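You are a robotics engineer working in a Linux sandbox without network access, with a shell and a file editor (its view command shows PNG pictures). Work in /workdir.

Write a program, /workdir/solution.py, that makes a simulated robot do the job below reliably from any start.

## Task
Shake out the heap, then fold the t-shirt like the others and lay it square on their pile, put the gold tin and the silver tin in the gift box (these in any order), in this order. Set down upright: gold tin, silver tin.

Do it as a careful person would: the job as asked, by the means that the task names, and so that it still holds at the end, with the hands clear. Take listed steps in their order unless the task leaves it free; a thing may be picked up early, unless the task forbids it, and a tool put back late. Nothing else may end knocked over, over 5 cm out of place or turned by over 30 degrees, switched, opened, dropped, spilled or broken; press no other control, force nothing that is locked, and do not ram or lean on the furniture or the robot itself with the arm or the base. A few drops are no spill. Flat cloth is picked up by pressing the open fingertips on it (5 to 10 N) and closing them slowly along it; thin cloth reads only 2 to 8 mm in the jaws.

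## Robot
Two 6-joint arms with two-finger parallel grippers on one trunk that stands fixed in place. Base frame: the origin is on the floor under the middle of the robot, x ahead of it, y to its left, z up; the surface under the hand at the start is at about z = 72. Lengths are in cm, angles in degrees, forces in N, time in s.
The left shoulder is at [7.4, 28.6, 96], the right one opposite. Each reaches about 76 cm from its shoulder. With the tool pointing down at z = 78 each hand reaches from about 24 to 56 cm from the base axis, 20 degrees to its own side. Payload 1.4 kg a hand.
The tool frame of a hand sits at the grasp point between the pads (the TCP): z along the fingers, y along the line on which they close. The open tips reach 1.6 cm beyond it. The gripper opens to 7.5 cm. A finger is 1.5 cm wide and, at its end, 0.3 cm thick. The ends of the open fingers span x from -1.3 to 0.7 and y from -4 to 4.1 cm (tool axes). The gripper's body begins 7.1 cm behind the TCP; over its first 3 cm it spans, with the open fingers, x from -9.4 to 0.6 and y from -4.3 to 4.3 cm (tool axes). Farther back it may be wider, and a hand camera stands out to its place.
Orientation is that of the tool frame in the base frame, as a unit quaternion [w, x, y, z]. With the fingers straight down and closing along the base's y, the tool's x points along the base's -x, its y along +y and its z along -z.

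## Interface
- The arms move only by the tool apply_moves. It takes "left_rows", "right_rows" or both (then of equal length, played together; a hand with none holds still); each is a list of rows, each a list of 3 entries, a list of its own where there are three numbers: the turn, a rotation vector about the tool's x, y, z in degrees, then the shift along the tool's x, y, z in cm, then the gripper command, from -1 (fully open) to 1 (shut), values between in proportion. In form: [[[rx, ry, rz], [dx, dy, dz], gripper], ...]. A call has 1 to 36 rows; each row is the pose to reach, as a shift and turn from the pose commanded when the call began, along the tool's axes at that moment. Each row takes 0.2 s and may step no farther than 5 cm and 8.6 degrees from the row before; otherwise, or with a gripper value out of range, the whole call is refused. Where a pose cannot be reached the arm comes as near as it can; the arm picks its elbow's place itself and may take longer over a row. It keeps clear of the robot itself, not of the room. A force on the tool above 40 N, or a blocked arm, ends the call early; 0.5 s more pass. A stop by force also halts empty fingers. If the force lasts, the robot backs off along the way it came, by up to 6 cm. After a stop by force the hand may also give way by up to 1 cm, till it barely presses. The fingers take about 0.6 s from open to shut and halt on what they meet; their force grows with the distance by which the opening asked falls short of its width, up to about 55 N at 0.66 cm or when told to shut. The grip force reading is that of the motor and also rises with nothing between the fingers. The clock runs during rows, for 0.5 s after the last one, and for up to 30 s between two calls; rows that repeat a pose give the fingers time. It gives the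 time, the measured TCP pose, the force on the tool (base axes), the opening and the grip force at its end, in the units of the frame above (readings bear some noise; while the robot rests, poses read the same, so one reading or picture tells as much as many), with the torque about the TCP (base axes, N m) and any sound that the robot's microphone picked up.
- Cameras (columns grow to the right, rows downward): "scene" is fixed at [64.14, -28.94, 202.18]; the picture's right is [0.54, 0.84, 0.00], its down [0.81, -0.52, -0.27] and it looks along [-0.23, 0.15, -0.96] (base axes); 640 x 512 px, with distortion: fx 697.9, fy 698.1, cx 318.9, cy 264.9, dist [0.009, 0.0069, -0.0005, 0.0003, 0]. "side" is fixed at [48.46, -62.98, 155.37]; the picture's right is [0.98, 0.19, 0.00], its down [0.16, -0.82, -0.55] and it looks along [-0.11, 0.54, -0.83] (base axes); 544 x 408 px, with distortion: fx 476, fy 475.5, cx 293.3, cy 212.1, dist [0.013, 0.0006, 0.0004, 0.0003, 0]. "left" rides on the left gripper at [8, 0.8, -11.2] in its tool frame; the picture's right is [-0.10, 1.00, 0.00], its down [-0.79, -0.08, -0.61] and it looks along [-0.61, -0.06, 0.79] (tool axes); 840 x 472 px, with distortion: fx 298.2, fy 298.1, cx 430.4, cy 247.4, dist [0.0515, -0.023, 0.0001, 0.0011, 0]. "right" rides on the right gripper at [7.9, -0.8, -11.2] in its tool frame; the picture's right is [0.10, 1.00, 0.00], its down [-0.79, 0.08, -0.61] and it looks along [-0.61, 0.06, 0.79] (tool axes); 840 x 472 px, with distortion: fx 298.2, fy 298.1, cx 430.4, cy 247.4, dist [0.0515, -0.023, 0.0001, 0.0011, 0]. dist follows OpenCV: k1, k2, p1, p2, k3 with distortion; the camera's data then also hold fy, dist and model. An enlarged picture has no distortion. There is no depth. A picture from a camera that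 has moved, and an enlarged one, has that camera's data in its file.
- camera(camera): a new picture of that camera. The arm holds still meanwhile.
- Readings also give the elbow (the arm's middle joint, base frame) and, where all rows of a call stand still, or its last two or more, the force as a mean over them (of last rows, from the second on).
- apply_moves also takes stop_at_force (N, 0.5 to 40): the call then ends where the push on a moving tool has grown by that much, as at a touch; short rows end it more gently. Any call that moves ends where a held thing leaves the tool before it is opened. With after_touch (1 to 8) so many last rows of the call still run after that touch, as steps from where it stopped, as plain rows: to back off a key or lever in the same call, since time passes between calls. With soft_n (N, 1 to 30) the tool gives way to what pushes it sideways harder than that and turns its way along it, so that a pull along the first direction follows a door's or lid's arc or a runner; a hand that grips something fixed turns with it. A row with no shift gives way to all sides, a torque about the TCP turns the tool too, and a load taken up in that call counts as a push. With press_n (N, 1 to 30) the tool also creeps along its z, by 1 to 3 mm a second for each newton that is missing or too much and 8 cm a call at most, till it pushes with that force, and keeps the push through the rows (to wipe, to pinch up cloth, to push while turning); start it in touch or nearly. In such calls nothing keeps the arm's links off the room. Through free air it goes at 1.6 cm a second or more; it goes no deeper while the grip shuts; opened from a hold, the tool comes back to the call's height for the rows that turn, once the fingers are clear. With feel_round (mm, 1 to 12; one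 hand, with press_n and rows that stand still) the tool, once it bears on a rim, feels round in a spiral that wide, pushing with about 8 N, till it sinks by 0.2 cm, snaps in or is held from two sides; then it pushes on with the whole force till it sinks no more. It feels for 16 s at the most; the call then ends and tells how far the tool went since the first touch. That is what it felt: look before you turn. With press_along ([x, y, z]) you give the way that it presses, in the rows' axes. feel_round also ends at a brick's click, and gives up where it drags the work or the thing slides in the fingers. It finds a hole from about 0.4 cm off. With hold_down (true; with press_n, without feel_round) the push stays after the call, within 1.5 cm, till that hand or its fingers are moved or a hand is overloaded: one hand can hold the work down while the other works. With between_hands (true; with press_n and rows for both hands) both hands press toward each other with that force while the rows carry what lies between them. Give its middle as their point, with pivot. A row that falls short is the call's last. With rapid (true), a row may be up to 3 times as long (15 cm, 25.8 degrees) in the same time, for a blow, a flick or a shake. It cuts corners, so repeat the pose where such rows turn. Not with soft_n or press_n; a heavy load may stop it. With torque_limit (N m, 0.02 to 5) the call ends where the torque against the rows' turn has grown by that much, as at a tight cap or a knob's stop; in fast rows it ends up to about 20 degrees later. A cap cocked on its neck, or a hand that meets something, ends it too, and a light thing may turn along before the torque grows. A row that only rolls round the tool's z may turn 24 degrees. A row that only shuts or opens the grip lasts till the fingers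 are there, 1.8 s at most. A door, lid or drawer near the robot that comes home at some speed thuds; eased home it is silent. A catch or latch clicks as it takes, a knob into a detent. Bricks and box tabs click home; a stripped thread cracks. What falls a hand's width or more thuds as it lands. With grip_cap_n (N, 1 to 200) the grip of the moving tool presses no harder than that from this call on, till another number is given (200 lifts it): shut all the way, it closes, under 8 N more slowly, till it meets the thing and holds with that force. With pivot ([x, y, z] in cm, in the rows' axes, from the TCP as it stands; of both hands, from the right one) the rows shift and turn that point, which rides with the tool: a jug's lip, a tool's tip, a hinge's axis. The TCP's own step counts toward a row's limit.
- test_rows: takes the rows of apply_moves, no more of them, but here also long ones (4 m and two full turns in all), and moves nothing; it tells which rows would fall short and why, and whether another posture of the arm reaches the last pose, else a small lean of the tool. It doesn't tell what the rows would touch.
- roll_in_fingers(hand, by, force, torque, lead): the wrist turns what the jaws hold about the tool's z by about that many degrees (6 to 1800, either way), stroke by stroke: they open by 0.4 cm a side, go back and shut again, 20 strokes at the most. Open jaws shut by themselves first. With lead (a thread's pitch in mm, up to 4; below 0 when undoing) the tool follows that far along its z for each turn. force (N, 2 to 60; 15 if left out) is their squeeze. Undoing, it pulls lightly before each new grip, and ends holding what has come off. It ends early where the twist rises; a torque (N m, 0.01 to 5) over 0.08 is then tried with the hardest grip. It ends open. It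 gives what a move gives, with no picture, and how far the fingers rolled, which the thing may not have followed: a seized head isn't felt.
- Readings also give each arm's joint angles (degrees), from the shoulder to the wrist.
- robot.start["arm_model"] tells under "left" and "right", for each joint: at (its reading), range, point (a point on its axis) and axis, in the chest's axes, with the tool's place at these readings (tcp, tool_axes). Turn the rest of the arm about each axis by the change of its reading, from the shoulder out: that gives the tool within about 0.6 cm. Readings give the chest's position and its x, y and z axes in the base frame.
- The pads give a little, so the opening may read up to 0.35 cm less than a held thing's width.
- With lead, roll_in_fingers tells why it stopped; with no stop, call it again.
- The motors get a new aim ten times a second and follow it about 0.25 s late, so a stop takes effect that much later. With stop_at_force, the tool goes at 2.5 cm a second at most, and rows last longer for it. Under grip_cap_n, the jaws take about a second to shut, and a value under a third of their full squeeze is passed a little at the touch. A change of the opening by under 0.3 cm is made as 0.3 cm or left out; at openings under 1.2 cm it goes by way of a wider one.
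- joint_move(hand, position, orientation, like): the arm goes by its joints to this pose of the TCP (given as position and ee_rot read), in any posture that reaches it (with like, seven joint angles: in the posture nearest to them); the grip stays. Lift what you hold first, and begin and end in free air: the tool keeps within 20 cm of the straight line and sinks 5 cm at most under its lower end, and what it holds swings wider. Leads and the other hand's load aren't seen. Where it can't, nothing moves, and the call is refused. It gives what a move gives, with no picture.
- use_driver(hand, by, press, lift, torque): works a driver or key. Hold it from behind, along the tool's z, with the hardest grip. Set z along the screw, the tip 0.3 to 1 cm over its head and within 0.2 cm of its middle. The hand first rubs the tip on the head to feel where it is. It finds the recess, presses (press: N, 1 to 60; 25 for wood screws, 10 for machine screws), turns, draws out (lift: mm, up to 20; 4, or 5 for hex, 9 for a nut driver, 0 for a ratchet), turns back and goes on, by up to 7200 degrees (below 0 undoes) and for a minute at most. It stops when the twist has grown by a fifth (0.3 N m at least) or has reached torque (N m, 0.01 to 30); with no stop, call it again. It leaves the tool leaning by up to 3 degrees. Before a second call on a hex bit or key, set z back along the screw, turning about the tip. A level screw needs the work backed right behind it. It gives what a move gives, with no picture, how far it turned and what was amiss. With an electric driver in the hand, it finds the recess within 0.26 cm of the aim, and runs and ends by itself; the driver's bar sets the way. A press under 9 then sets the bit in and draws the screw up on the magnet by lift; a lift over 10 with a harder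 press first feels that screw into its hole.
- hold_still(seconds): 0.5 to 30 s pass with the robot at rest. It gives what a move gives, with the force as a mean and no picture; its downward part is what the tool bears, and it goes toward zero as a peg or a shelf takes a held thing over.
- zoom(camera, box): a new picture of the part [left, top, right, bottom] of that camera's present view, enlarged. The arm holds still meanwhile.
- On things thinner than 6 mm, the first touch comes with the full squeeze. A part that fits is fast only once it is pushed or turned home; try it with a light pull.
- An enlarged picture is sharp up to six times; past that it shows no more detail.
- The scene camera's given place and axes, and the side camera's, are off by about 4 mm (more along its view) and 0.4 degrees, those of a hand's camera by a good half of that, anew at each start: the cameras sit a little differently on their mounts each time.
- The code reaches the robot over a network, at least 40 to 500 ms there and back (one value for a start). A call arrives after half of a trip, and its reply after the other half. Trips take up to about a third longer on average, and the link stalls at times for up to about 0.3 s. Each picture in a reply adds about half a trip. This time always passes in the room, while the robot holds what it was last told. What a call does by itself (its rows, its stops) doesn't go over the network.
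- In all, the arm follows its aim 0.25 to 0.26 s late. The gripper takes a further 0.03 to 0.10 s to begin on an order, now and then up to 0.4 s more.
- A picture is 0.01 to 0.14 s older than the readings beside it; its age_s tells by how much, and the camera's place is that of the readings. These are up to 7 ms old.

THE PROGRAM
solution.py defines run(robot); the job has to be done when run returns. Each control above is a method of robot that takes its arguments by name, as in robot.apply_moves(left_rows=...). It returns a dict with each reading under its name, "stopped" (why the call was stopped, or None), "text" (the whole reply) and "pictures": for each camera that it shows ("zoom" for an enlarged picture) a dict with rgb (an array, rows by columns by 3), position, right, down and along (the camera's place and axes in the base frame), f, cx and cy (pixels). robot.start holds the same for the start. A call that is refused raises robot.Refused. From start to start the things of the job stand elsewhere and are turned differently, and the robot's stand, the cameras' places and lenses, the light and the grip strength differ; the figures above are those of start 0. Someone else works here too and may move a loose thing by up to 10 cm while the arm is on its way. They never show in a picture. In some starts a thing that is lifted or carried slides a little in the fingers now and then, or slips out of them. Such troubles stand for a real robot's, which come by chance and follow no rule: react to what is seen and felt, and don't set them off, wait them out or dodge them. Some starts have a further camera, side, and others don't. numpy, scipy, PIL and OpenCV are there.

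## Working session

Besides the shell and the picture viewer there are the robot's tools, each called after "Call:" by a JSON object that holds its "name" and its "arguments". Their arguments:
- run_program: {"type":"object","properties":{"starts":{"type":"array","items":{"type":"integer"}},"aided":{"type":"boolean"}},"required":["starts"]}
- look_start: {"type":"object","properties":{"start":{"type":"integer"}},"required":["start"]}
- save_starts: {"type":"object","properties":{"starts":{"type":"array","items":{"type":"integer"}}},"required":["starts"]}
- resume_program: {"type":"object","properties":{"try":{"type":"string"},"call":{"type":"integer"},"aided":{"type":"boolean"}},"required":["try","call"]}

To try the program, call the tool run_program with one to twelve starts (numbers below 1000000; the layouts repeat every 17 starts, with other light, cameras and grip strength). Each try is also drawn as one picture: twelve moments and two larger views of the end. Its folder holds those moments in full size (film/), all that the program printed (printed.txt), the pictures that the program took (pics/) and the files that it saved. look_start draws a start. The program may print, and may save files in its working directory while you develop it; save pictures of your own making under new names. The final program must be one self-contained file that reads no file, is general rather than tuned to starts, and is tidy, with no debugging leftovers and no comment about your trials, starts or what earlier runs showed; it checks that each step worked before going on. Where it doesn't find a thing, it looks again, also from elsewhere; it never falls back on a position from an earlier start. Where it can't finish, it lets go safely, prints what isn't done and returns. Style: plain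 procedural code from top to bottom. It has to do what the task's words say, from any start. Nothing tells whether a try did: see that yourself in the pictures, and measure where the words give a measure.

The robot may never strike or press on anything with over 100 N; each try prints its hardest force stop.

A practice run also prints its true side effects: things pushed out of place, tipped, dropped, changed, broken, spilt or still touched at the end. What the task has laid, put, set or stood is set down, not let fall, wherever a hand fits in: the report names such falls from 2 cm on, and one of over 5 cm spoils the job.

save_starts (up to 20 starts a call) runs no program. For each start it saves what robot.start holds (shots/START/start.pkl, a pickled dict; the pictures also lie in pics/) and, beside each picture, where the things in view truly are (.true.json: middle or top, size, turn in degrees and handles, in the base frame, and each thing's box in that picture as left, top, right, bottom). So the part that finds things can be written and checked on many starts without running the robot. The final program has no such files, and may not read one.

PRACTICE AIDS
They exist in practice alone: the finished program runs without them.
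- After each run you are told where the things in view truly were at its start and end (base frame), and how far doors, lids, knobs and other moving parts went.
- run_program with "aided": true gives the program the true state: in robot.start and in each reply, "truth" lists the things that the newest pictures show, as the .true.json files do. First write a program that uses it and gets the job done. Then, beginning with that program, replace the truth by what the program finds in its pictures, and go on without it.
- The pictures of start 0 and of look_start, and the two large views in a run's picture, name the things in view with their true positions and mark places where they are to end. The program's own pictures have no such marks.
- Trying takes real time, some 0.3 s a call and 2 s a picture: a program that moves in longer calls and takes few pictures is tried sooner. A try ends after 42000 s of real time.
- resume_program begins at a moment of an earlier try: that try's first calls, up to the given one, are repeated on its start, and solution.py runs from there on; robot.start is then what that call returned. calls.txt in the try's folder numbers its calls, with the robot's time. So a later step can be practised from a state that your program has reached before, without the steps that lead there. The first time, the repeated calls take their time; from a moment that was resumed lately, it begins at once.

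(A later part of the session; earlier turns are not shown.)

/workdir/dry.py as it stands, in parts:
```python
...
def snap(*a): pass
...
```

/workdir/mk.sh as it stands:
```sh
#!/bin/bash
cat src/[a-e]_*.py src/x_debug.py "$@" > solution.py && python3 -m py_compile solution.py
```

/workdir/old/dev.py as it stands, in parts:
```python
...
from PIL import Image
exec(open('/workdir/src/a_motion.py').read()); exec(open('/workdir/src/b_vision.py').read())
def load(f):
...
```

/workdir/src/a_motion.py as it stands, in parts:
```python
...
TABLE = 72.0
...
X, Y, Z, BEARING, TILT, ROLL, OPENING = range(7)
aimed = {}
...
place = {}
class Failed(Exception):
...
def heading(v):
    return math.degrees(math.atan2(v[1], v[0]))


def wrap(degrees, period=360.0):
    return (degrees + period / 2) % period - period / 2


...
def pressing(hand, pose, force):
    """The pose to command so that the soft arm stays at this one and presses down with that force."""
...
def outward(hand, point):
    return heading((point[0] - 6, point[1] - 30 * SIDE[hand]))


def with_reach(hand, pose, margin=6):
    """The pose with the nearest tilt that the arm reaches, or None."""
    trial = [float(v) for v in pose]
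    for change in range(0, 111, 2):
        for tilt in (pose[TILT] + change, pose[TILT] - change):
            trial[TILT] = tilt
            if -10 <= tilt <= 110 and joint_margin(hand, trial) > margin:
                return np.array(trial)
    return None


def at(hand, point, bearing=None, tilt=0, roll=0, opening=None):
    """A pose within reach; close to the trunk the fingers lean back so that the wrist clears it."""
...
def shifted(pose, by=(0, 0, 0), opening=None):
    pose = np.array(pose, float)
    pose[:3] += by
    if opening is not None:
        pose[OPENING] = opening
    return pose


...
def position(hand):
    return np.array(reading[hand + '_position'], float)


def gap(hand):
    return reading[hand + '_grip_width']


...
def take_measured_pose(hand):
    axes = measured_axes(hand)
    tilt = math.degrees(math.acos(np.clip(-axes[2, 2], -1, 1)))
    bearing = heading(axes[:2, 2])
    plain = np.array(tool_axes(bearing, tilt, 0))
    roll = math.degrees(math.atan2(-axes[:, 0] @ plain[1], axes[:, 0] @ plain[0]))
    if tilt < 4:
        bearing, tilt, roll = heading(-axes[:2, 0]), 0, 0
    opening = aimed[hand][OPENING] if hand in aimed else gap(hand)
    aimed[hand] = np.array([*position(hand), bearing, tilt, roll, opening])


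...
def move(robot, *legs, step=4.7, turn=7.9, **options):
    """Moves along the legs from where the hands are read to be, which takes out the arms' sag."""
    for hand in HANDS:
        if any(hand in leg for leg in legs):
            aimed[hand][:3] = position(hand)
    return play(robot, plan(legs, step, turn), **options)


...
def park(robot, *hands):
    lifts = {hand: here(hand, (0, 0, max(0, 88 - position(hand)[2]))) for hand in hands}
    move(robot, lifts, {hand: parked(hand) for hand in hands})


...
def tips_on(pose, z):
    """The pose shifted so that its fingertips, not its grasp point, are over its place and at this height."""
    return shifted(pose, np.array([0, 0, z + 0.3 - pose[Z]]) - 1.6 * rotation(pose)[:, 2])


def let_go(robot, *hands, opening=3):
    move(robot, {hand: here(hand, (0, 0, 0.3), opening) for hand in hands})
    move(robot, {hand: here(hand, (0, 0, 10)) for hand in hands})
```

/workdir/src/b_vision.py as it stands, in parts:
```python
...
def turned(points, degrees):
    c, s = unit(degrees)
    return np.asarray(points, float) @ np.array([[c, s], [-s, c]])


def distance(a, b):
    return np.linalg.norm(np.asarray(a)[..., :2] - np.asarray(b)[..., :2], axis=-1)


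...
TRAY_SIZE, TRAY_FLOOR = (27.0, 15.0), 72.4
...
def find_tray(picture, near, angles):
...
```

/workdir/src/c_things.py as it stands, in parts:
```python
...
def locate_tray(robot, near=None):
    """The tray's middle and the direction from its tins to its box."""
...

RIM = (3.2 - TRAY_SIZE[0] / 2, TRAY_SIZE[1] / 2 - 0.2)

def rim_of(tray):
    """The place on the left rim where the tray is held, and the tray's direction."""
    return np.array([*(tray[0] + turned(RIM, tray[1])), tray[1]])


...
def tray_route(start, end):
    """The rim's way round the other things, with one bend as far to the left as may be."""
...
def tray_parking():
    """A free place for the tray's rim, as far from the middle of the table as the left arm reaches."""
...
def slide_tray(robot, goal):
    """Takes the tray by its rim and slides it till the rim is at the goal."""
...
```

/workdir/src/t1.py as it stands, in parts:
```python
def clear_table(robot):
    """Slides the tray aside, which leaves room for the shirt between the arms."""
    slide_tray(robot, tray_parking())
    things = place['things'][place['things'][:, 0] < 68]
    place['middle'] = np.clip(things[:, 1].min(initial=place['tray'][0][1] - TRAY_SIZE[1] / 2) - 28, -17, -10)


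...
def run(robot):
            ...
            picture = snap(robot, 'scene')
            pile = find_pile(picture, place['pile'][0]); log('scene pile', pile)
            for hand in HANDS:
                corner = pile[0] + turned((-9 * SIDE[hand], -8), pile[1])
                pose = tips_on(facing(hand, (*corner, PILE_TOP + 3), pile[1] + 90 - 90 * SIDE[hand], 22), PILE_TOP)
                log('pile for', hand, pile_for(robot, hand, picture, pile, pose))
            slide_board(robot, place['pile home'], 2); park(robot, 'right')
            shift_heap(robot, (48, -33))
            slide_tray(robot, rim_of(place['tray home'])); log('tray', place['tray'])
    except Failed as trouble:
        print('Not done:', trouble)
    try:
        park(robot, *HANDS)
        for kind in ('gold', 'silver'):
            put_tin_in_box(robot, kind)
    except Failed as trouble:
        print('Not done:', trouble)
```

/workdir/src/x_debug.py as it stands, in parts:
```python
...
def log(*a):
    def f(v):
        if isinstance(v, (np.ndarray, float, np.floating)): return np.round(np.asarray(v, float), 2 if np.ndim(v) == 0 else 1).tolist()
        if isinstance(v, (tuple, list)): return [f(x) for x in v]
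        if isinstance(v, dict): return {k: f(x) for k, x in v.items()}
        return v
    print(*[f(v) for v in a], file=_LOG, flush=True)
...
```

```bash
cd /workdir; for n in 8 9 11 12; do echo "== $n"; grep -A19 -m1 slide_tray runs/033_start$n/log.txt | cut -c1-190 | sed 's/slide_tray<clear_table//'; done; echo == 16; grep -B3 -A12 -m2 "tin silver" runs/033_start16/log.txt | tail -18| cut -c1-200
```

```text
== 8
15  t=20/17 l 33.0,-0.6,82.3,6,0,0 e-0.1,0.1,-0.3 0° F0,-0,-0 w7.49
16  left
17  t=25/20 l 33.5,-1.2,74.8,10,0,0 e-0.4,0.2,0.1 1° F-1,1,1 w0.00
18 let_go<slide_tray t=26/21 l 33.1,-0.9,75.2,10,0,0 e0.0,0.6,-0.4 2° F-2,1,1 w3.00
19 let_go<slide_tray t=27/22 l 33.1,-0.4,84.8,10,0,0 e0.1,-0.3,-1.1 2° F-1,2,-1 w3.00
20 park<slide_tray t=30/24 l 26.0,42.0,100.0,31,6,0 e0.3,-0.5,1.1 1° F0,-1,1 w3.00
21 locate_tray<slide_tray scene [[53, -41, 72], [55, -49, 74], [43, -50, 72], [60, -42, 72]] neck [47.9, -57.2, 72.3] open 0.16
22  t=34/27 l 33.0,-0.6,82.3,6,0,0 e0.1,0.1,0.2 0° F1,0,0 w7.49
23  left
24  t=38/31 l 33.7,-1.3,74.8,11,0,0 e-0.5,0.2,-0.0 1° F-2,2,1 w0.00
25 let_go<slide_tray t=39/31 l 33.2,-1.1,75.1,11,0,0 e0.2,0.2,-0.3 1° F-1,0,0 w3.00
26 let_go<slide_tray t=41/32 l 33.4,-0.9,84.8,11,0,0 e0.0,0.1,-1.1 2° F-0,0,-2 w3.00
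27 park<slide_tray t=44/34 l 26.0,42.0,100.0,31,6,0 e0.2,-0.6,1.1 1° F0,-1,-2 w3.00
28 locate_tray<slide_tray scene [[53, -41, 72], [55, -49, 74], [43, -50, 72], [60, -42, 72]] neck [47.9, -57.2, 72.3] open 0.16
29  t=48/37 l 33.0,-0.6,82.3,6,0,0 e0.1,0.1,0.4 0° F1,-0,1 w7.49
30  left
31  t=52/40 l 33.7,-1.3,74.8,11,0,0 e-0.4,0.3,1.9 2° F0,-0,-1 w1.25
    TEXT stopped in row 10 (left hand): the force on the tool passed its limit at 40 N (the readings are from after the stops so far: 1, the hardest at 40 N | stopped in row 10 (left hand): 
32 let_go<slide_tray t=53/41 l 33.3,-1.0,77.0,11,0,0 e0.1,0.2,0.2 1° F-0,1,1 w2.96
    TEXT  stops so far: 1, the hardest at 40 N
== 9
16  t=21/17 l 24.8,15.0,82.3,8,-10,0 e0.1,0.4,-0.5 1° F0,0,0 w7.51
17  left
18  t=24/20 l 23.3,14.4,74.8,13,-10,0 e-0.8,0.3,2.3 3° F0,0,-1 w1.97
    TEXT stopped in row 9 (left hand): the force on the tool passed its limit at 65 N (the readings are from after the  stops so far: 1, the hardest at 65 N | stopped in row 9 (left hand): t
19 let_go<slide_tray t=25/21 l 22.6,14.7,77.3,-175,13,-171 e0.1,0.1,-0.2 0° F-0,0,0 w2.99
    TEXT  stops so far: 1, the hardest at 65 N
20 let_go<slide_tray t=27/22 l 22.7,14.8,87.2,-175,13,-171 e0.2,-0.0,-0.3 1° F0,0,-0 w2.99
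    TEXT  stops so far: 1, the hardest at 65 N
21 park<slide_tray t=32/24 l 24.8,31.9,95.5,-46,6,-64 e-0.8,-7.6,-2.6 107° F-1,2,0 w2.99
    TEXT  left hand out of reach, approached as far as the arm can: row 21 (row 21: joint 6 at its end (1 is at the shoulder); short by 0.1 cm and 6.0 degrees) | stops so far: 1, the hardest
22 locate_tray<slide_tray scene [[34, -36, 72], [39, -32, 72], [51, -35, 72], [42, -38, 72]] neck [41.7, -36.1, 79.6] open 0.17
23  t=36/27 l 24.7,15.6,88.6,1,-7,-8 e-0.8,6.7,3.3 172° F0,-0,-0 w3.97
    TEXT  left hand out of reach, approached as far as the arm can: row 8 (row 8: the arm would meet the robot's body; short by 0.3 cm and 5.0 degrees) | stops so far: 1, the hardest at 65 N
24  left
25  t=38/30 l 23.7,15.8,78.0,10,-10,0 e0.2,6.5,13.8 174° F1,1,0 w6.99
    TEXT  left hand out of reach, approached as far as the arm can: row 1 (row 1: the arm would meet the robot's body; short by 0.6 cm and 8.0 degrees) | stops so far: 1, the hardest at 65 N
26 let_go<slide_tray t=39/31 l 23.9,22.3,92.2,-80,81,-90 e0.0,-0.0,-0.2 0° F1,-0,-1 w2.99
    TEXT  stops so far: 1, the hardest at 65 N
27 let_go<slide_tray t=40/31 l 23.9,22.3,102.0,-80,81,-90 e0.0,-0.0,-6.6 1° F-1,0,-0 w2.99
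    TEXT  left hand out of reach, approached as far as the arm can: row 2 (row 2: joint 4 at its end (1 is at the shoulder); short by 3.1 cm and 0.0 degrees) | stops so far: 1, the hardest a
== 11
16  t=20/17 l 40.0,-3.0,82.3,0,0,0 e-0.2,-0.2,0.6 1° F-0,1,-0 w7.49
17  left
18  t=24/21 l 39.2,-4.7,74.8,6,2,0 e0.8,-1.2,5.0 5° F-3,3,15 w0.00
19 let_go<slide_tray t=25/22 l 40.0,-5.9,80.1,6,2,0 e-0.1,1.3,-0.3 2° F-2,3,13 w2.96
20 let_go<slide_tray t=27/23 l 39.9,-4.6,89.7,6,12,0 e-0.5,0.3,-5.5 0° F1,-0,-0 w2.99
21 park<slide_tray t=30/24 l 26.0,42.0,100.0,31,6,0 e-0.2,-0.5,-0.1 1° F-1,-2,0 w2.99
22 locate_tray<slide_tray scene [[56, -54, 72], [54, -46, 74], [66, -46, 72], [49, -52, 72]] neck [61.1, -37.8, 72.3] open 0.17
23  t=34/28 l 40.0,-3.2,82.3,0,0,0 e0.2,-0.1,1.3 2° F-2,2,0 w7.49
24  left
25  t=38/31 l 39.2,-4.7,74.8,6,2,0 e0.1,0.8,0.1 0° F-2,3,3 w0.00
26 let_go<slide_tray t=40/33 l 39.3,-4.0,75.2,6,2,0 e0.2,-0.4,-0.2 1° F0,-0,1 w2.99
27 let_go<slide_tray t=41/33 l 39.6,-4.4,84.9,6,4,0 e-0.3,0.2,-1.5 0° F-1,2,-1 w2.99
28 park<slide_tray t=44/35 l 26.0,42.0,100.0,31,6,0 e-0.4,-0.2,0.7 1° F-2,-0,-1 w2.99
29 locate_tray<slide_tray scene [[56, -54, 72], [54, -46, 74], [66, -46, 72], [49, -52, 72]] neck [61.1, -37.8, 72.3] open 0.17
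30  t=48/38 l 40.0,-3.2,82.3,0,0,0 e0.7,-0.4,0.7 2° F-2,1,-1 w7.49
31  left
32  t=52/42 l 40.2,-3.2,74.8,0,0,0 e-0.2,-0.2,-0.5 2° F0,-0,3 w0.26
33  t=56/47 l 60.6,20.0,74.8,0,24,0 e-2.1,-1.3,0.3 5° F-1,-2,-0 w0.26
34 let_go<slide_tray t=57/48 l 58.5,18.7,75.4,0,24,0 e1.6,1.2,-0.0 1° F-0,1,-0 w3.04
35 let_go<slide_tray t=58/48 l 60.1,19.9,85.3,0,24,0 e0.1,0.2,-1.2 1° F-1,-0,0 w3.04
== 12
16  t=20/17 l 28.6,4.0,82.3,-21,-5,0 e0.4,-0.5,0.4 1° F-0,-0,1 w7.49
17  left
18  t=25/21 l 28.4,4.1,74.8,-18,-5,0 e0.3,0.6,0.2 1° F0,2,3 w0.00
19 let_go<slide_tray t=27/22 l 28.8,4.7,75.3,-18,-5,0 e-0.1,0.0,-0.5 1° F1,0,1 w2.97
20 let_go<slide_tray t=28/23 l 28.7,4.8,84.8,-18,-5,0 e-0.6,0.3,-1.0 1° F0,-1,-1 w3.01
21 park<slide_tray t=31/24 l 26.0,42.0,100.0,31,6,0 e-0.1,-0.1,0.3 1° F-2,-1,-2 w3.01
22 locate_tray<slide_tray scene [[50, -39, 72], [45, -43, 72], [33, -40, 72], [41, -37, 72]] neck [42.3, -39.0, 79.7] open 0.17
23  t=35/27 l 28.6,4.0,82.3,-21,-5,0 e0.3,-0.7,0.6 2° F-0,0,-0 w7.49
24  left
25  t=39/31 l 28.4,4.1,74.8,-18,-5,0 e-0.8,1.0,0.4 2° F-0,2,3 w0.00
26 let_go<slide_tray t=41/32 l 27.7,5.2,75.5,-18,-5,0 e0.2,0.0,-0.3 2° F-0,2,2 w2.97
27 let_go<slide_tray t=42/33 l 27.9,5.2,85.1,-18,-5,0 e0.2,-0.3,-1.2 1° F-0,-0,-1 w3.01
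28 park<slide_tray t=45/34 l 26.0,42.0,100.0,31,6,0 e0.1,-0.3,0.3 1° F-0,-1,0 w3.01
29 locate_tray<slide_tray scene [[50, -39, 72], [45, -43, 72], [33, -40, 72], [41, -37, 72]] neck [42.3, -39.0, 79.7] open 0.17
30  t=49/37 l 28.6,4.0,82.3,-21,-5,0 e0.5,-0.4,1.1 1° F1,0,1 w7.49
31  left
32  t=54/41 l 28.5,4.0,74.8,-19,-5,0 e-0.1,0.0,-0.6 1° F1,-2,1 w0.24
33  t=59/48 l 60.3,36.5,74.8,2,22,0 e-1.7,-1.2,-0.1 4° F2,-2,2 w0.24
34 let_go<slide_tray t=61/49 l 58.6,35.3,75.0,2,22,0 e0.9,0.8,-0.1 1° F0,-1,-1 w3.04
35 let_go<slide_tray t=62/50 l 59.5,36.1,84.9,2,22,0 e0.2,0.2,-0.5 1° F-0,-1,-1 w3.04
== 16
22 put_tin_in_box t=29/24 r 36.6,-30.6,77.6,-1,-0,0 e-0.0,0.1,-0.0 1° F-1,-0,-0 w5.40
23 put_tin_in_box t=30/25 r 36.6,-30.5,85.6,-1,-0,0 e-0.5,-0.1,-0.9 1° F-1,0,-0 w5.40
24 park<put_tin_in_box t=33/26 r 22.0,-54.0,100.0,-56,8,0 e0.1,0.3,0.2 1° F0,1,-1 w5.40
25 locate_tin<put_tin_in_box scene [[19, -59, 72], [12, -59, 72], [6, -48, 72], [14, -52, 72]] neck [13.0, -53.9, 79.7] open 0.17
tin gold 0.83
tin silver 0.83
26 locate_tin<put_tin_in_box scene [[19, -59, 72], [12, -59, 72], [6, -48, 72], [14, -52, 72]] neck [13.0, -53.9, 79.7] open 0.17
tin silver 0.83
tin gold 0.83
27 reaches<<genexpr> test_rows
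28 reaches<<genexpr> test_rows
29 reaches<<genexpr> test_rows
30 reaches<<genexpr> test_rows
31 reaches<<genexpr> test_rows
32 put_tin_in_box t=40/32 r 20.8,-22.9,82.2,46,0,0 e0.3,0.2,0.8 1° F1,0,0 w7.32
33 put_tin_in_box right
tin silver 0.48
34 put_tin_in_box t=41/33 r 21.2,-23.0,77.2,46,0,0 e-0.1,0.1,3.7 1° F0,-0,1 w6.80
```

View /workdir/runs/033_start12/film.png

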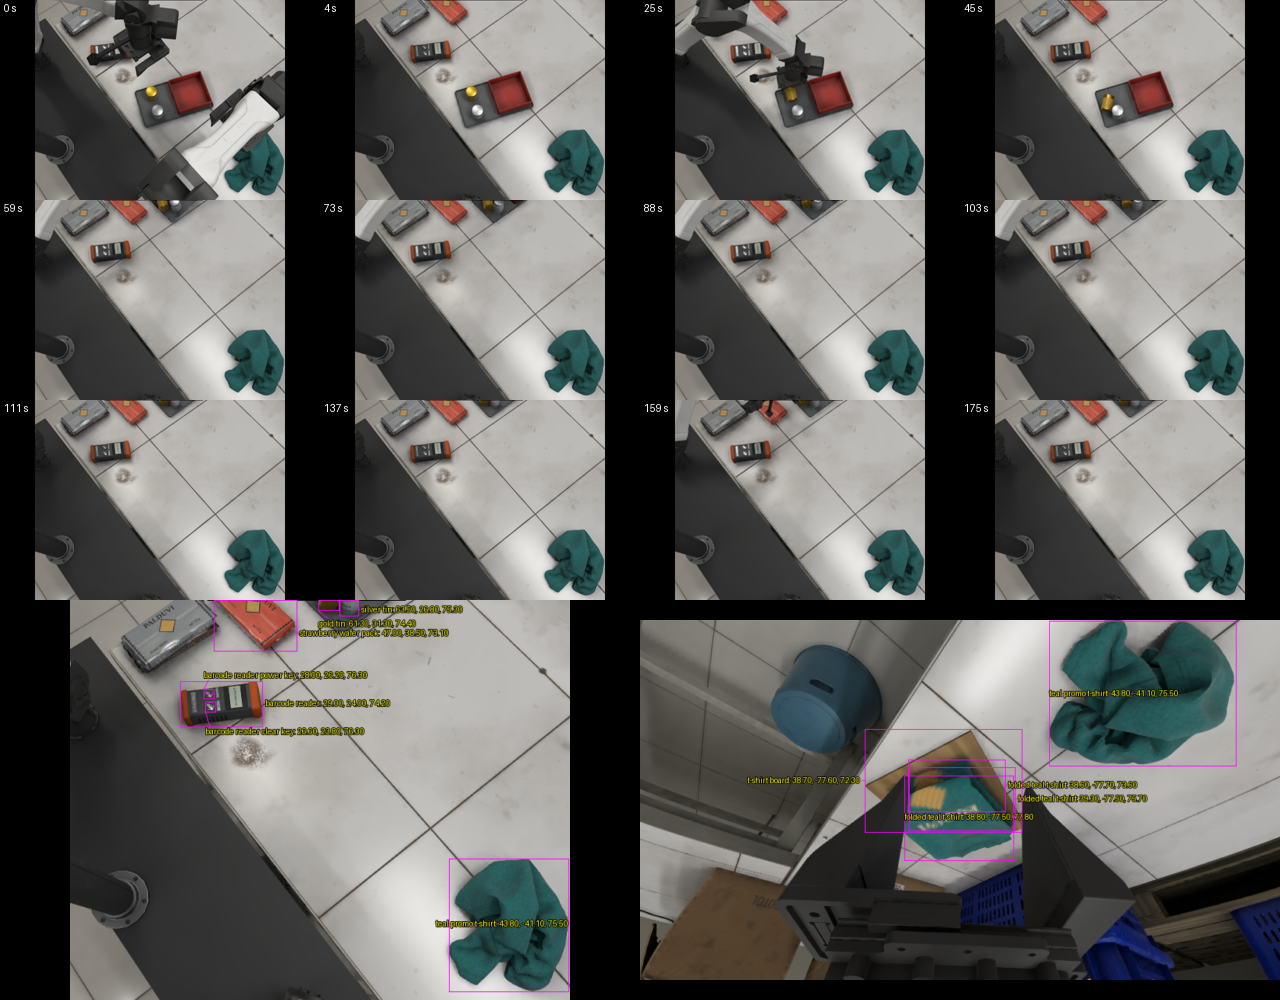

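```bash
cd /workdir && sed -n '/^RIM/,/^# ---.*tins/p' runs/031_start1/solution.py | sed -n '1,8p;/^def slide_tray/,$p' | head -48; for n in 11 12; do echo "== $n"; grep -A16 -m1 "^35 " runs/033_start$n/log.txt | tail -15| cut -c1-170 | sed 's/slide_tray<clear_table//; s/scene \[\[.*/scene/'; done; echo == 16; grep -A32 -m1 "^34 " runs/033_start16/log.txt | grep -v reaches | cut -c1-200| sed 's/scene \[\[.*/scene/'; ls runs/033_start12/pics | grep png | tr '\n' ' '
```

```text
RIM = TRAY_SIZE[0] / 2 - 0.2


def rim_of(tray):
    return np.array([*(tray[0] - RIM * unit(tray[1])), tray[1]])


def tray_passes(start, end, room):
def slide_tray(robot, goal):
    """Takes the tray by its near rim and slides it till the rim is at the goal."""
    def pose(rim, lift=0, opening=None):
        return tips_on(facing('left', (*rim[:2], TABLE + 3), rim[2] - 90, opening), TRAY_FLOOR + lift)

    for _ in range(6):
        rim = start = rim_of(place['tray'])
        if distance(rim, goal) < 2.2 and abs(rim[2] - goal[2]) < 7:
            return
        for _ in range(3):
            move(robot, {'left': pose(rim, 14, 7.5)}, {'left': pose(rim, 7, 7.5)})
            seen = find_tray(snap(robot, 'left'), place['tray'][0], np.arange(-40, 41, 5) + rim[2])
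            place['tray'] = seen or place['tray']
            rim, before = rim_of(place['tray']), rim
            if distance(rim, before) < 3:
                break
        end = goal + (rim - start) * (distance(rim, start) < 3)
        pressed = pressing('left', pose(rim, 0, 3), 3)
        move(robot, {'left': pose(rim, 6, 3)}, {'left': pose(rim, 0, 3)}, {'left': pressed},
             {'left': shifted(pressed, opening=0), 'rows': 4}, {'left': pose(rim, 0.5, 0)}, step=2.5)
        if 0.1 < gap('left') < 0.8:
            move(robot, *({'left': pose(bend + end - goal, 0.6)} for bend in tray_route(rim + goal - end, goal) or [goal]),
                 step=2, turn=4)
        held = np.array([*position('left')[:2], aimed['left'][BEARING] + aimed['left'][ROLL] + 90])
        let_go(robot, 'left')
        park(robot, 'left')
        place['tray'] = locate_tray(robot, held[:2] + RIM * unit(held[2]))
    raise Failed('the tray did not get to its place')


# -------------------------------------------------------------------- tins
== 11
37 locate_tray<slide_tray scene
38  t=65/53 l 57.4,17.8,82.2,-2,18,0 e0.3,-0.2,1.6 3° F1,-1,1 w7.49
39  left
40  t=69/57 l 57.5,17.0,74.7,4,18,0 e-0.0,0.8,-0.2 1° F0,3,4 w0.23
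41  t=70/58 l 60.4,19.2,74.8,6,24,0 e-2.8,-0.9,-0.3 5° F-5,0,5 w0.23
42 let_go<slide_tray t=71/59 l 57.6,18.2,74.8,6,24,0 e1.9,0.2,0.2 1° F-0,0,-0 w3.04
43 let_go<slide_tray t=72/60 l 59.5,18.4,84.9,6,24,0 e0.1,0.0,-1.8 1° F0,-0,-1 w3.04
44 park<slide_tray t=75/62 l 26.0,42.0,100.0,31,6,0 e0.4,0.3,0.5 1° F1,-1,-1 w3.04
45 locate_tray<slide_tray scene
46  t=79/65 l 57.4,17.1,82.2,2,18,0 e0.1,-0.2,1.3 1° F-5,1,-0 w7.49
47  left
48  t=84/69 l 57.6,16.6,74.7,8,18,0 e0.1,0.4,-0.2 1° F-1,1,2 w0.23
49  t=85/70 l 60.5,19.5,74.8,5,24,0 e-2.1,-1.9,-0.2 4° F-2,-2,1 w0.21
50 let_go<slide_tray t=86/71 l 58.4,17.6,74.9,5,24,0 e1.6,1.1,-0.1 1° F1,0,0 w3.02
51 let_go<slide_tray t=88/72 l 60.0,18.7,84.7,5,24,0 e0.1,0.2,-1.2 1° F1,0,1 w3.02
== 12
37 locate_tray<slide_tray scene
38  t=68/54 l 58.3,33.5,82.2,0,16,0 e-0.7,-0.0,0.7 1° F-2,-0,-1 w7.49
39  left
40  t=73/58 l 58.6,34.7,74.7,3,16,0 e0.3,-0.3,-0.6 0° F-2,0,2 w0.21
41  t=74/60 l 60.7,37.7,74.8,3,24,0 e-1.5,-1.1,-0.5 4° F1,0,-2 w0.21
42 let_go<slide_tray t=76/61 l 59.2,36.5,74.5,3,24,0 e0.9,0.3,-0.1 1° F-0,1,0 w3.01
43 let_go<slide_tray t=77/61 l 60.2,36.8,84.4,3,24,0 e0.2,0.3,-0.1 1° F2,-0,-1 w3.01
44 park<slide_tray t=80/63 l 26.0,42.0,100.0,31,6,0 e0.6,0.8,0.5 1° F2,1,1 w3.01
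45 locate_tray<slide_tray scene
46  t=83/65 l 58.5,35.3,82.2,0,16,0 e-0.2,0.0,1.4 2° F1,1,1 w7.46
47  left
48  t=88/69 l 59.2,36.4,74.7,2,18,0 e0.3,-0.4,-0.6 1° F3,1,3 w0.21
49  t=89/71 l 61.1,37.6,74.8,2,24,0 e-1.5,-1.4,-0.6 3° F0,-3,4 w0.21
50 let_go<slide_tray t=91/72 l 59.6,36.2,74.5,2,24,0 e1.1,0.6,-0.0 1° F1,-0,0 w3.01
51 let_go<slide_tray t=92/73 l 60.7,36.8,84.4,2,24,0 e-0.2,0.3,-0.7 1° F3,0,-0 w3.01
== 16
34 put_tin_in_box t=41/33 r 21.2,-23.0,77.2,46,0,0 e-0.1,0.1,3.7 1° F0,-0,1 w6.80
    TEXT  right hand out of reach, approached as far as the arm can: row 2 (row 2: the arm would meet the robot's body; short by 1.2 cm and 0.0 degrees)
35 park<put_tin_in_box t=45/35 r 22.0,-54.0,100.0,-56,8,0 e0.1,-0.4,-0.6 1° F-1,3,-1 w6.80
36 locate_tin<put_tin_in_box scene
tin silver 0.83
tin gold 0.83
58 put_tin_in_box t=53/41 r 20.8,-22.9,82.2,-1,0,0 e0.1,0.2,0.8 1° F-0,-1,1 w7.40
59 put_tin_in_box right
tin silver 0.34
60 put_tin_in_box t=55/43 r 21.4,-23.0,77.2,-1,0,0 e-0.1,0.1,-0.2 1° F-1,-0,1 w6.80
61 put_tin_in_box t=57/45 r 21.3,-22.9,77.0,-1,0,0 e-0.2,-0.1,-0.1 1° F-0,-1,-1 w4.02
62 put_tin_in_box t=60/47 r 29.5,-30.4,83.9,-1,0,0 e-4.6,3.8,-0.2 1° F-2,0,-0 w1.62
000_left.png 000_right.png 000_scene.png 000_side.png 002_scene.png 003_scene.png 004_scene.png 005_side.png 007_left.png 009_left.png 013_right.png 015_right.png 019_left.png 026_scene.png 028_left.png 035_scene.png 037_left.png 046_scene.png 048_left.png 056_scene.png 058_left.png 066_scene.png 068_left.png 076_scene.png 078_scene.png 080_left.png 085_left.png 087_scene.png 089_left.png 094_left.png 096_scene.png 098_left.png 103_left.png 105_scene.png 107_left.png 112_left.png 114_scene.png 116_left.png 121_left.png 
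```

```bash
cd /workdir && grep -A1 "^62 " runs/033_start16/log.txt | tail -1 | cut -c1-250
python3 - <<'E'
s=open('/workdir/src/c_things.py').read()
s=s.replace("RIM = (3.2 - TRAY_SIZE[0] / 2, TRAY_SIZE[1] / 2 - 0.2)","RIM = (0.2 - TRAY_SIZE[0] / 2, 0)").replace("The place on the left rim where","The place on the near rim where")
a=s.index("def slide_tray"); b=s.index("# ----",a)
s=s[:a]+'''def slide_tray(robot, goal, leeway):
    """Takes the tray by its near rim and slides it till the rim is at the goal."""
    def pose(rim, lift=0, opening=None):
        tilt = np.interp(rim[0], (22, 27), (-8, -0.1))
        return tips_on(at('left', (*rim[:2], TABLE + 3), rim[2], tilt, -90, opening), TRAY_FLOOR + lift)

    for _ in range(7):
        rim = start = rim_of(place['tray'])
        if distance(place['tray'][0], goal[:2] - turned(RIM, goal[2])) < leeway and abs(rim[2] - goal[2]) < 9:
            return
        for _ in range(3):
            move(robot, {'left': pose(rim, 14, 7.5)}, {'left': pose(rim, 7, 7.5)})
            seen = find_tray(snap(robot, 'left'), place['tray'][0], np.arange(-40, 41, 5) + rim[2])
            place['tray'] = seen or place['tray']
            rim, before = rim_of(place['tray']), rim
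            if distance(rim, before) < 3:
                break
        end = goal + (rim - start) * (1, 1, 0) * (distance(rim, start) < 3)
        pressed = pressing('left', pose(rim, 0, 3), 3)
        move(robot, {'left': pose(rim, 6.5, 3), 'rows': 3}, {'left': pose(rim, 2.5, 3)})
        move(robot, {'left': pose(rim, 0, 3)}, {'left': pressed}, {'left': shifted(pressed, opening=0), 'rows': 4},
             {'left': pose(rim, 0.5, 0)}, step=1.2)
        if 0.1 < gap('left') < 0.8:
            legs = [{'left': pose(bend + end - goal, 0.6)} for bend in tray_route(rim + goal - end, goal) or [goal]]
            if move(robot, *legs, step=2, turn=4):
                move(robot, {**legs[-1], 'rows': 2})
        held = np.array([*position('left')[:2], aimed['left'][BEARING] + aimed['left'][ROLL] + 90])
        let_go(robot, 'left')
        park(robot, 'left')
        place['tray'] = locate_tray(robot, held[:2] - turned(RIM, held[2]))
        log('tray', place['tray'], goal)
    raise Failed('the tray did not get to its place')


'''+s[b:]
open('/workdir/src/c_things.py','w').write(s)
s=open('/workdir/src/a_motion.py').read()
s=s.replace('''    if tilt < 4:
        bearing, tilt, roll = heading(-axes[:2, 0]), 0, 0
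''','''    if tilt < 4:
        bearing, tilt, roll = heading(-axes[:2, 0]), 0, 0
    elif abs(wrap(bearing - outward(hand, position(hand)))) > 90:
        bearing, tilt, roll = wrap(bearing + 180), -tilt, wrap(roll + 180)
''')
s=s.replace("if -10 <= tilt <= 110 and","if min(-10, pose[TILT]) <= tilt <= 110 and")
open('/workdir/src/a_motion.py','w').write(s)
s=open('/workdir/src/t1.py').read()
s=s.replace("tray_parking())","tray_parking(), 4.5)").replace("rim_of(place['tray home']))","rim_of(place['tray home']), 2.5)")
open('/workdir/src/t1.py','w').write(s)
E
./mk.sh src/t1.py
```

```text
    TEXT stopped in row 6 (right hand): the held thing left the tool; the commanded pose is now the measured one stopped in row 6 (right hand): the held thing left the tool; the commanded pose is now the measured one
```

Call:
{"name": "run_program", "arguments": {"starts": [8,9,11,12], "aided": true}}

```text
start 8: the program ran to its end; ended at 244 s after 130 calls; force stops 1, the hardest at 40 N; side effects: promo board was pushed out of place; gift tray was pushed out of place; picture: runs/034_start8/film.png
truly, at the start (base frame, cm): teal promo t-shirt middle [52.7, -47.9, 75.6], its own corners (two of the hem, then the upper outer ends) [[53.1, -40.6, 72.3], [54.8, -49.1, 74.0], [42.6, -49.5, 72.1], [60.4, -42.5, 72.1]], the middle of its top edge [47.9, -57.2, 72.3], 16% lying open; gold tin middle [37.7, -3.2, 75.3], turned -84.0 degrees; gift box top [51.5, -5.5, 72.8], turned -84.0 degrees; silver tin middle [38.5, -10.6, 75.3], turned -84.0 degrees; barcode reader power key middle [38.0, 21.2, 76.3], slid to -0.0 (shut 0.0, open 0.2); barcode reader clear key middle [36.6, 18.8, 76.3], slid to -0.0 (shut 0.0, open 0.2); barcode reader middle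 [39.0, 19.0, 74.2], turned -30.0 degrees; strawberry wafer pack middle [57.0, 33.5, 73.1], turned -86.0 degrees; gift tray middle [45.5, -6.1, 72.5], turned -84.0 degrees
truly, at the end (base frame, cm): teal promo t-shirt middle [46.0, 1.4, 75.0], its own corners (two of the hem, then the upper outer ends) [[41.6, -7.5, 72.1], [45.1, 1.4, 73.8], [49.6, -5.6, 72.1], [42.4, 1.1, 72.1]], the middle of its top edge [53.3, -1.6, 72.6], 15% lying open; gold tin middle [63.8, 15.2, 75.3], turned -95.0 degrees; gift box top [76.8, 10.4, 72.8], turned -95.0 degrees; silver tin middle [63.2, 7.9, 75.3], turned -95.0 degrees; barcode reader power key middle [38.0, 21.2, 76.3], slid to -0.0 (shut 0.0, open 0.2); barcode reader clear key middle [36.6, 18.8, 76.3], slid to -0.0 (shut 0.0, open 0.2); folded teal t-shirt middle [45.7, -41.8, 77.8], turned -154.0 degrees; folded teal t-shirt middle [45.8, -40.9, 75.7], turned -154.0 degrees; barcode reader middle [39.0, 19.0, 74.2], turned -30.0 degrees; folded teal t-shirt middle [45.0, -40.7, 73.6], turned -157.0 degrees; t-shirt board middle [45.1, -40.4, 72.3], turned -156.0 degrees; strawberry wafer pack middle [57.0, 33.5, 73.1], turned -86.0 degrees
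truly, parts that move: barcode reader power key slides from 0 (shut) to 2 (open) mm: -0 at the start, -0 to -0 on the way, -0 at the end; barcode reader clear key slides from 0 (shut) to 2 (open) mm: -0 at the start, -0 to -0 on the way, -0 at the end
Not done: the board with the pile did not get to its place
Not done: the gold tin did not get into the box

start 9: the program ran to its end; ended at 302 s after 157 calls; force stops 0; side effects: gift tray was pushed out of place; promo board was pushed out of place; silver gift tin was dropped, not set down; gold tin was let fall 4 cm into its place; silver tin was let fall 5 cm into its place; picture: runs/034_start9/film.png
truly, at the start (base frame, cm): teal promo t-shirt middle [40.2, -33.9, 75.5], its own corners (two of the hem, then the upper outer ends) [[34.1, -36.4, 72.1], [39.2, -31.6, 72.1], [51.0, -34.9, 72.1], [42.5, -37.8, 72.1]], the middle of its top edge [41.7, -36.1, 79.6], 17% lying open; gold tin middle [27.5, 11.6, 75.3], turned -81.0 degrees; gift box top [41.5, 10.0, 72.8], turned -81.0 degrees; silver tin middle [28.7, 4.3, 75.3], turned -81.0 degrees; barcode reader power key middle [28.0, 36.2, 76.3], slid to -0.0 (shut 0.0, open 0.2); barcode reader clear key middle [26.6, 33.8, 76.3], slid to -0.0 (shut 0.0, open 0.2); barcode reader middle [29.0, 34.0, 74.2], turned -30.0 degrees; strawberry wafer pack middle [47.0, 48.5, 73.1], turned -86.0 degrees; gift box middle [41.5, 10.0, 74.9], turned -81.0 degrees; gift tray middle [35.5, 9.1, 72.5], turned -81.0 degrees
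truly, at the end (base frame, cm): teal promo t-shirt middle [46.0, -0.8, 75.0], its own corners (two of the hem, then the upper outer ends) [[42.7, -3.1, 72.1], [48.0, 1.8, 72.1], [51.2, 3.4, 72.1], [54.1, -4.2, 72.2]], the middle of its top edge [50.9, -0.8, 75.5], 16% lying open; gold tin middle [78.3, 36.3, 74.8], turned -84.0 degrees; gift box top [80.0, 35.2, 72.8], turned -91.0 degrees; silver tin middle [80.7, 31.4, 74.8], turned -93.0 degrees; barcode reader power key middle [28.0, 36.2, 76.3], slid to -0.0 (shut 0.0, open 0.2); barcode reader clear key middle [26.6, 33.8, 76.3], slid to -0.0 (shut 0.0, open 0.2); barcode reader middle [29.0, 34.0, 74.2], turned -30.0 degrees; folded teal t-shirt middle [44.0, -34.1, 77.8], turned -159.0 degrees; strawberry wafer pack middle [47.0, 48.5, 73.1], turned -86.0 degrees; folded teal t-shirt middle [44.6, -34.4, 75.7], turned -157.0 degrees; folded teal t-shirt middle [44.0, -34.8, 73.6], turned -158.0 degrees; t-shirt board middle [44.1, -34.6, 72.3], turned -157.0 degrees
truly, parts that move: barcode reader power key slides from 0 (shut) to 2 (open) mm: -0 at the start, -0 to -0 on the way, -0 at the end; barcode reader clear key slides from 0 (shut) to 2 (open) mm: -0 at the start, -0 to -0 on the way, -0 at the end
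Not done: the board with the pile did not get to its place
Not done: the silver tin was not found

start 11: the program ran to its end; ended at 141 s after 87 calls; force stops 0; side effects: none; picture: runs/034_start11/film.png
truly, at the start (base frame, cm): teal promo t-shirt middle [56.3, -47.1, 75.6], its own corners (two of the hem, then the upper outer ends) [[55.9, -54.5, 72.3], [54.2, -45.9, 74.0], [66.4, -45.6, 72.1], [48.6, -52.5, 72.1]], the middle of its top edge [61.1, -37.8, 72.3], 17% lying open; gold tin middle [42.8, -5.8, 75.3], turned -90.0 degrees; gift box top [56.3, -9.4, 72.8], turned -90.0 degrees; silver tin middle [42.8, -13.2, 75.3], turned -90.0 degrees; barcode reader clear key middle [41.6, 18.8, 76.3], slid to -0.0 (shut 0.0, open 0.2); barcode reader power key middle [43.0, 21.2, 76.3], slid to -0.0 (shut 0.0, open 0.2); barcode reader middle [44.0, 19.0, 74.2], turned -30.0 degrees; gift tray middle [50.3, -9.5, 72.5], turned -90.0 degrees; gift box middle [56.3, -9.4, 74.9], turned -90.0 degrees
truly, at the end (base frame, cm): teal promo t-shirt middle [46.7, -0.2, 75.1], its own corners (two of the hem, then the upper outer ends) [[50.3, 2.3, 72.1], [47.5, -2.7, 75.3], [35.7, 2.1, 72.1], [55.0, 0.5, 72.1]], the middle of its top edge [40.2, -4.4, 72.1], 15% lying open; gold tin middle [61.9, 16.5, 75.3], turned -92.0 degrees; gift box top [75.3, 12.3, 72.8], turned -92.0 degrees; silver tin middle [61.7, 9.1, 75.3], turned -92.0 degrees; barcode reader power key middle [43.0, 21.2, 76.3], slid to -0.0 (shut 0.0, open 0.2); barcode reader clear key middle [41.6, 18.8, 76.3], slid to -0.0 (shut 0.0, open 0.2); barcode reader middle [44.0, 19.0, 74.2], turned -30.0 degrees; folded teal t-shirt middle [56.3, -74.2, 77.8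], turned -77.0 degrees
truly, parts that move: barcode reader clear key slides from 0 (shut) to 2 (open) mm: -0 at the start, -0 to -0 on the way, -0 at the end; barcode reader power key slides from 0 (shut) to 2 (open) mm: -0 at the start, -0 to -0 on the way, -0 at the end; left full carton flap turns from 0 (shut) to 190 (open) degrees: 243 at the start, 243 to 243 on the way, 243 at the end
Not done: the board with the pile did not get to its place
Not done: the gold tin did not get into the box

start 12: the program ran to its end; ended at 179 s after 100 calls; force stops 0; side effects: none; picture: runs/034_start12/film.png
truly, at the start (base frame, cm): teal promo t-shirt middle [43.8, -41.1, 75.5], its own corners (two of the hem, then the upper outer ends) [[49.9, -38.7, 72.1], [44.8, -43.4, 72.1], [33.0, -40.1, 72.1], [41.4, -37.2, 72.1]], the middle of its top edge [42.3, -39.0, 79.7], 17% lying open; gold tin middle [30.7, 0.1, 75.3], turned -111.0 degrees; gift box top [42.0, -8.2, 72.8], turned -111.0 degrees; silver tin middle [28.0, -6.8, 75.3], turned -111.0 degrees; barcode reader clear key middle [26.6, 23.8, 76.3], slid to -0.0 (shut 0.0, open 0.2); gift tray middle [36.4, -6.1, 72.5], turned -111.0 degrees; barcode reader power key middle [28.0, 26.2, 76.3], slid to -0.0 (shut 0.0, open 0.2); barcode reader middle [29.0, 24.0, 74.2], turned -30.0 degrees; gift box middle [42.0, -8.2, 74.9], turned -111.0 degrees
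truly, at the end (base frame, cm): teal promo t-shirt middle [43.8, -41.1, 75.5], its own corners (two of the hem, then the upper outer ends) [[49.9, -38.7, 72.1], [44.8, -43.4, 72.1], [33.0, -40.1, 72.1], [41.4, -37.2, 72.1]], the middle of its top edge [42.3, -39.0, 79.7], 17% lying open; gold tin middle [44.2, -7.2, 75.7], turned -134.0 degrees; gift box top [42.0, -8.2, 72.8], turned -111.0 degrees; silver tin middle [39.6, -9.8, 75.7], turned -126.0 degrees; barcode reader power key middle [28.0, 26.2, 76.3], slid to -0.0 (shut 0.0, open 0.2); barcode reader clear key middle [26.6, 23.8, 76.3], slid to -0.0 (shut 0.0, open 0.2); barcode reader middle [29.0, 24.0, 74.2], turned -30.0 degrees; strawberry wafer pack middle [47.0, 38.5, 73.1], turned -86.0 degrees; folded teal t-shirt middle [38.8, -77.5, 77.8], turned -110.0 degrees; folded teal t-shirt middle [39.3, -77.5, 75.7], turned -109.0 degrees; folded teal t-shirt middle [38.6, -77.7, 73.6], turned -111.0 degrees; t-shirt board middle [38.7, -77.6, 72.3], turned -110.0 degrees
truly, parts that move: barcode reader clear key slides from 0 (shut) to 2 (open) mm: -0 at the start, -0 to -0 on the way, -0 at the end; barcode reader power key slides from 0 (shut) to 2 (open) mm: -0 at the start, -0 to -0 on the way, -0 at the end
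Not done: the tray did not get to its place
```

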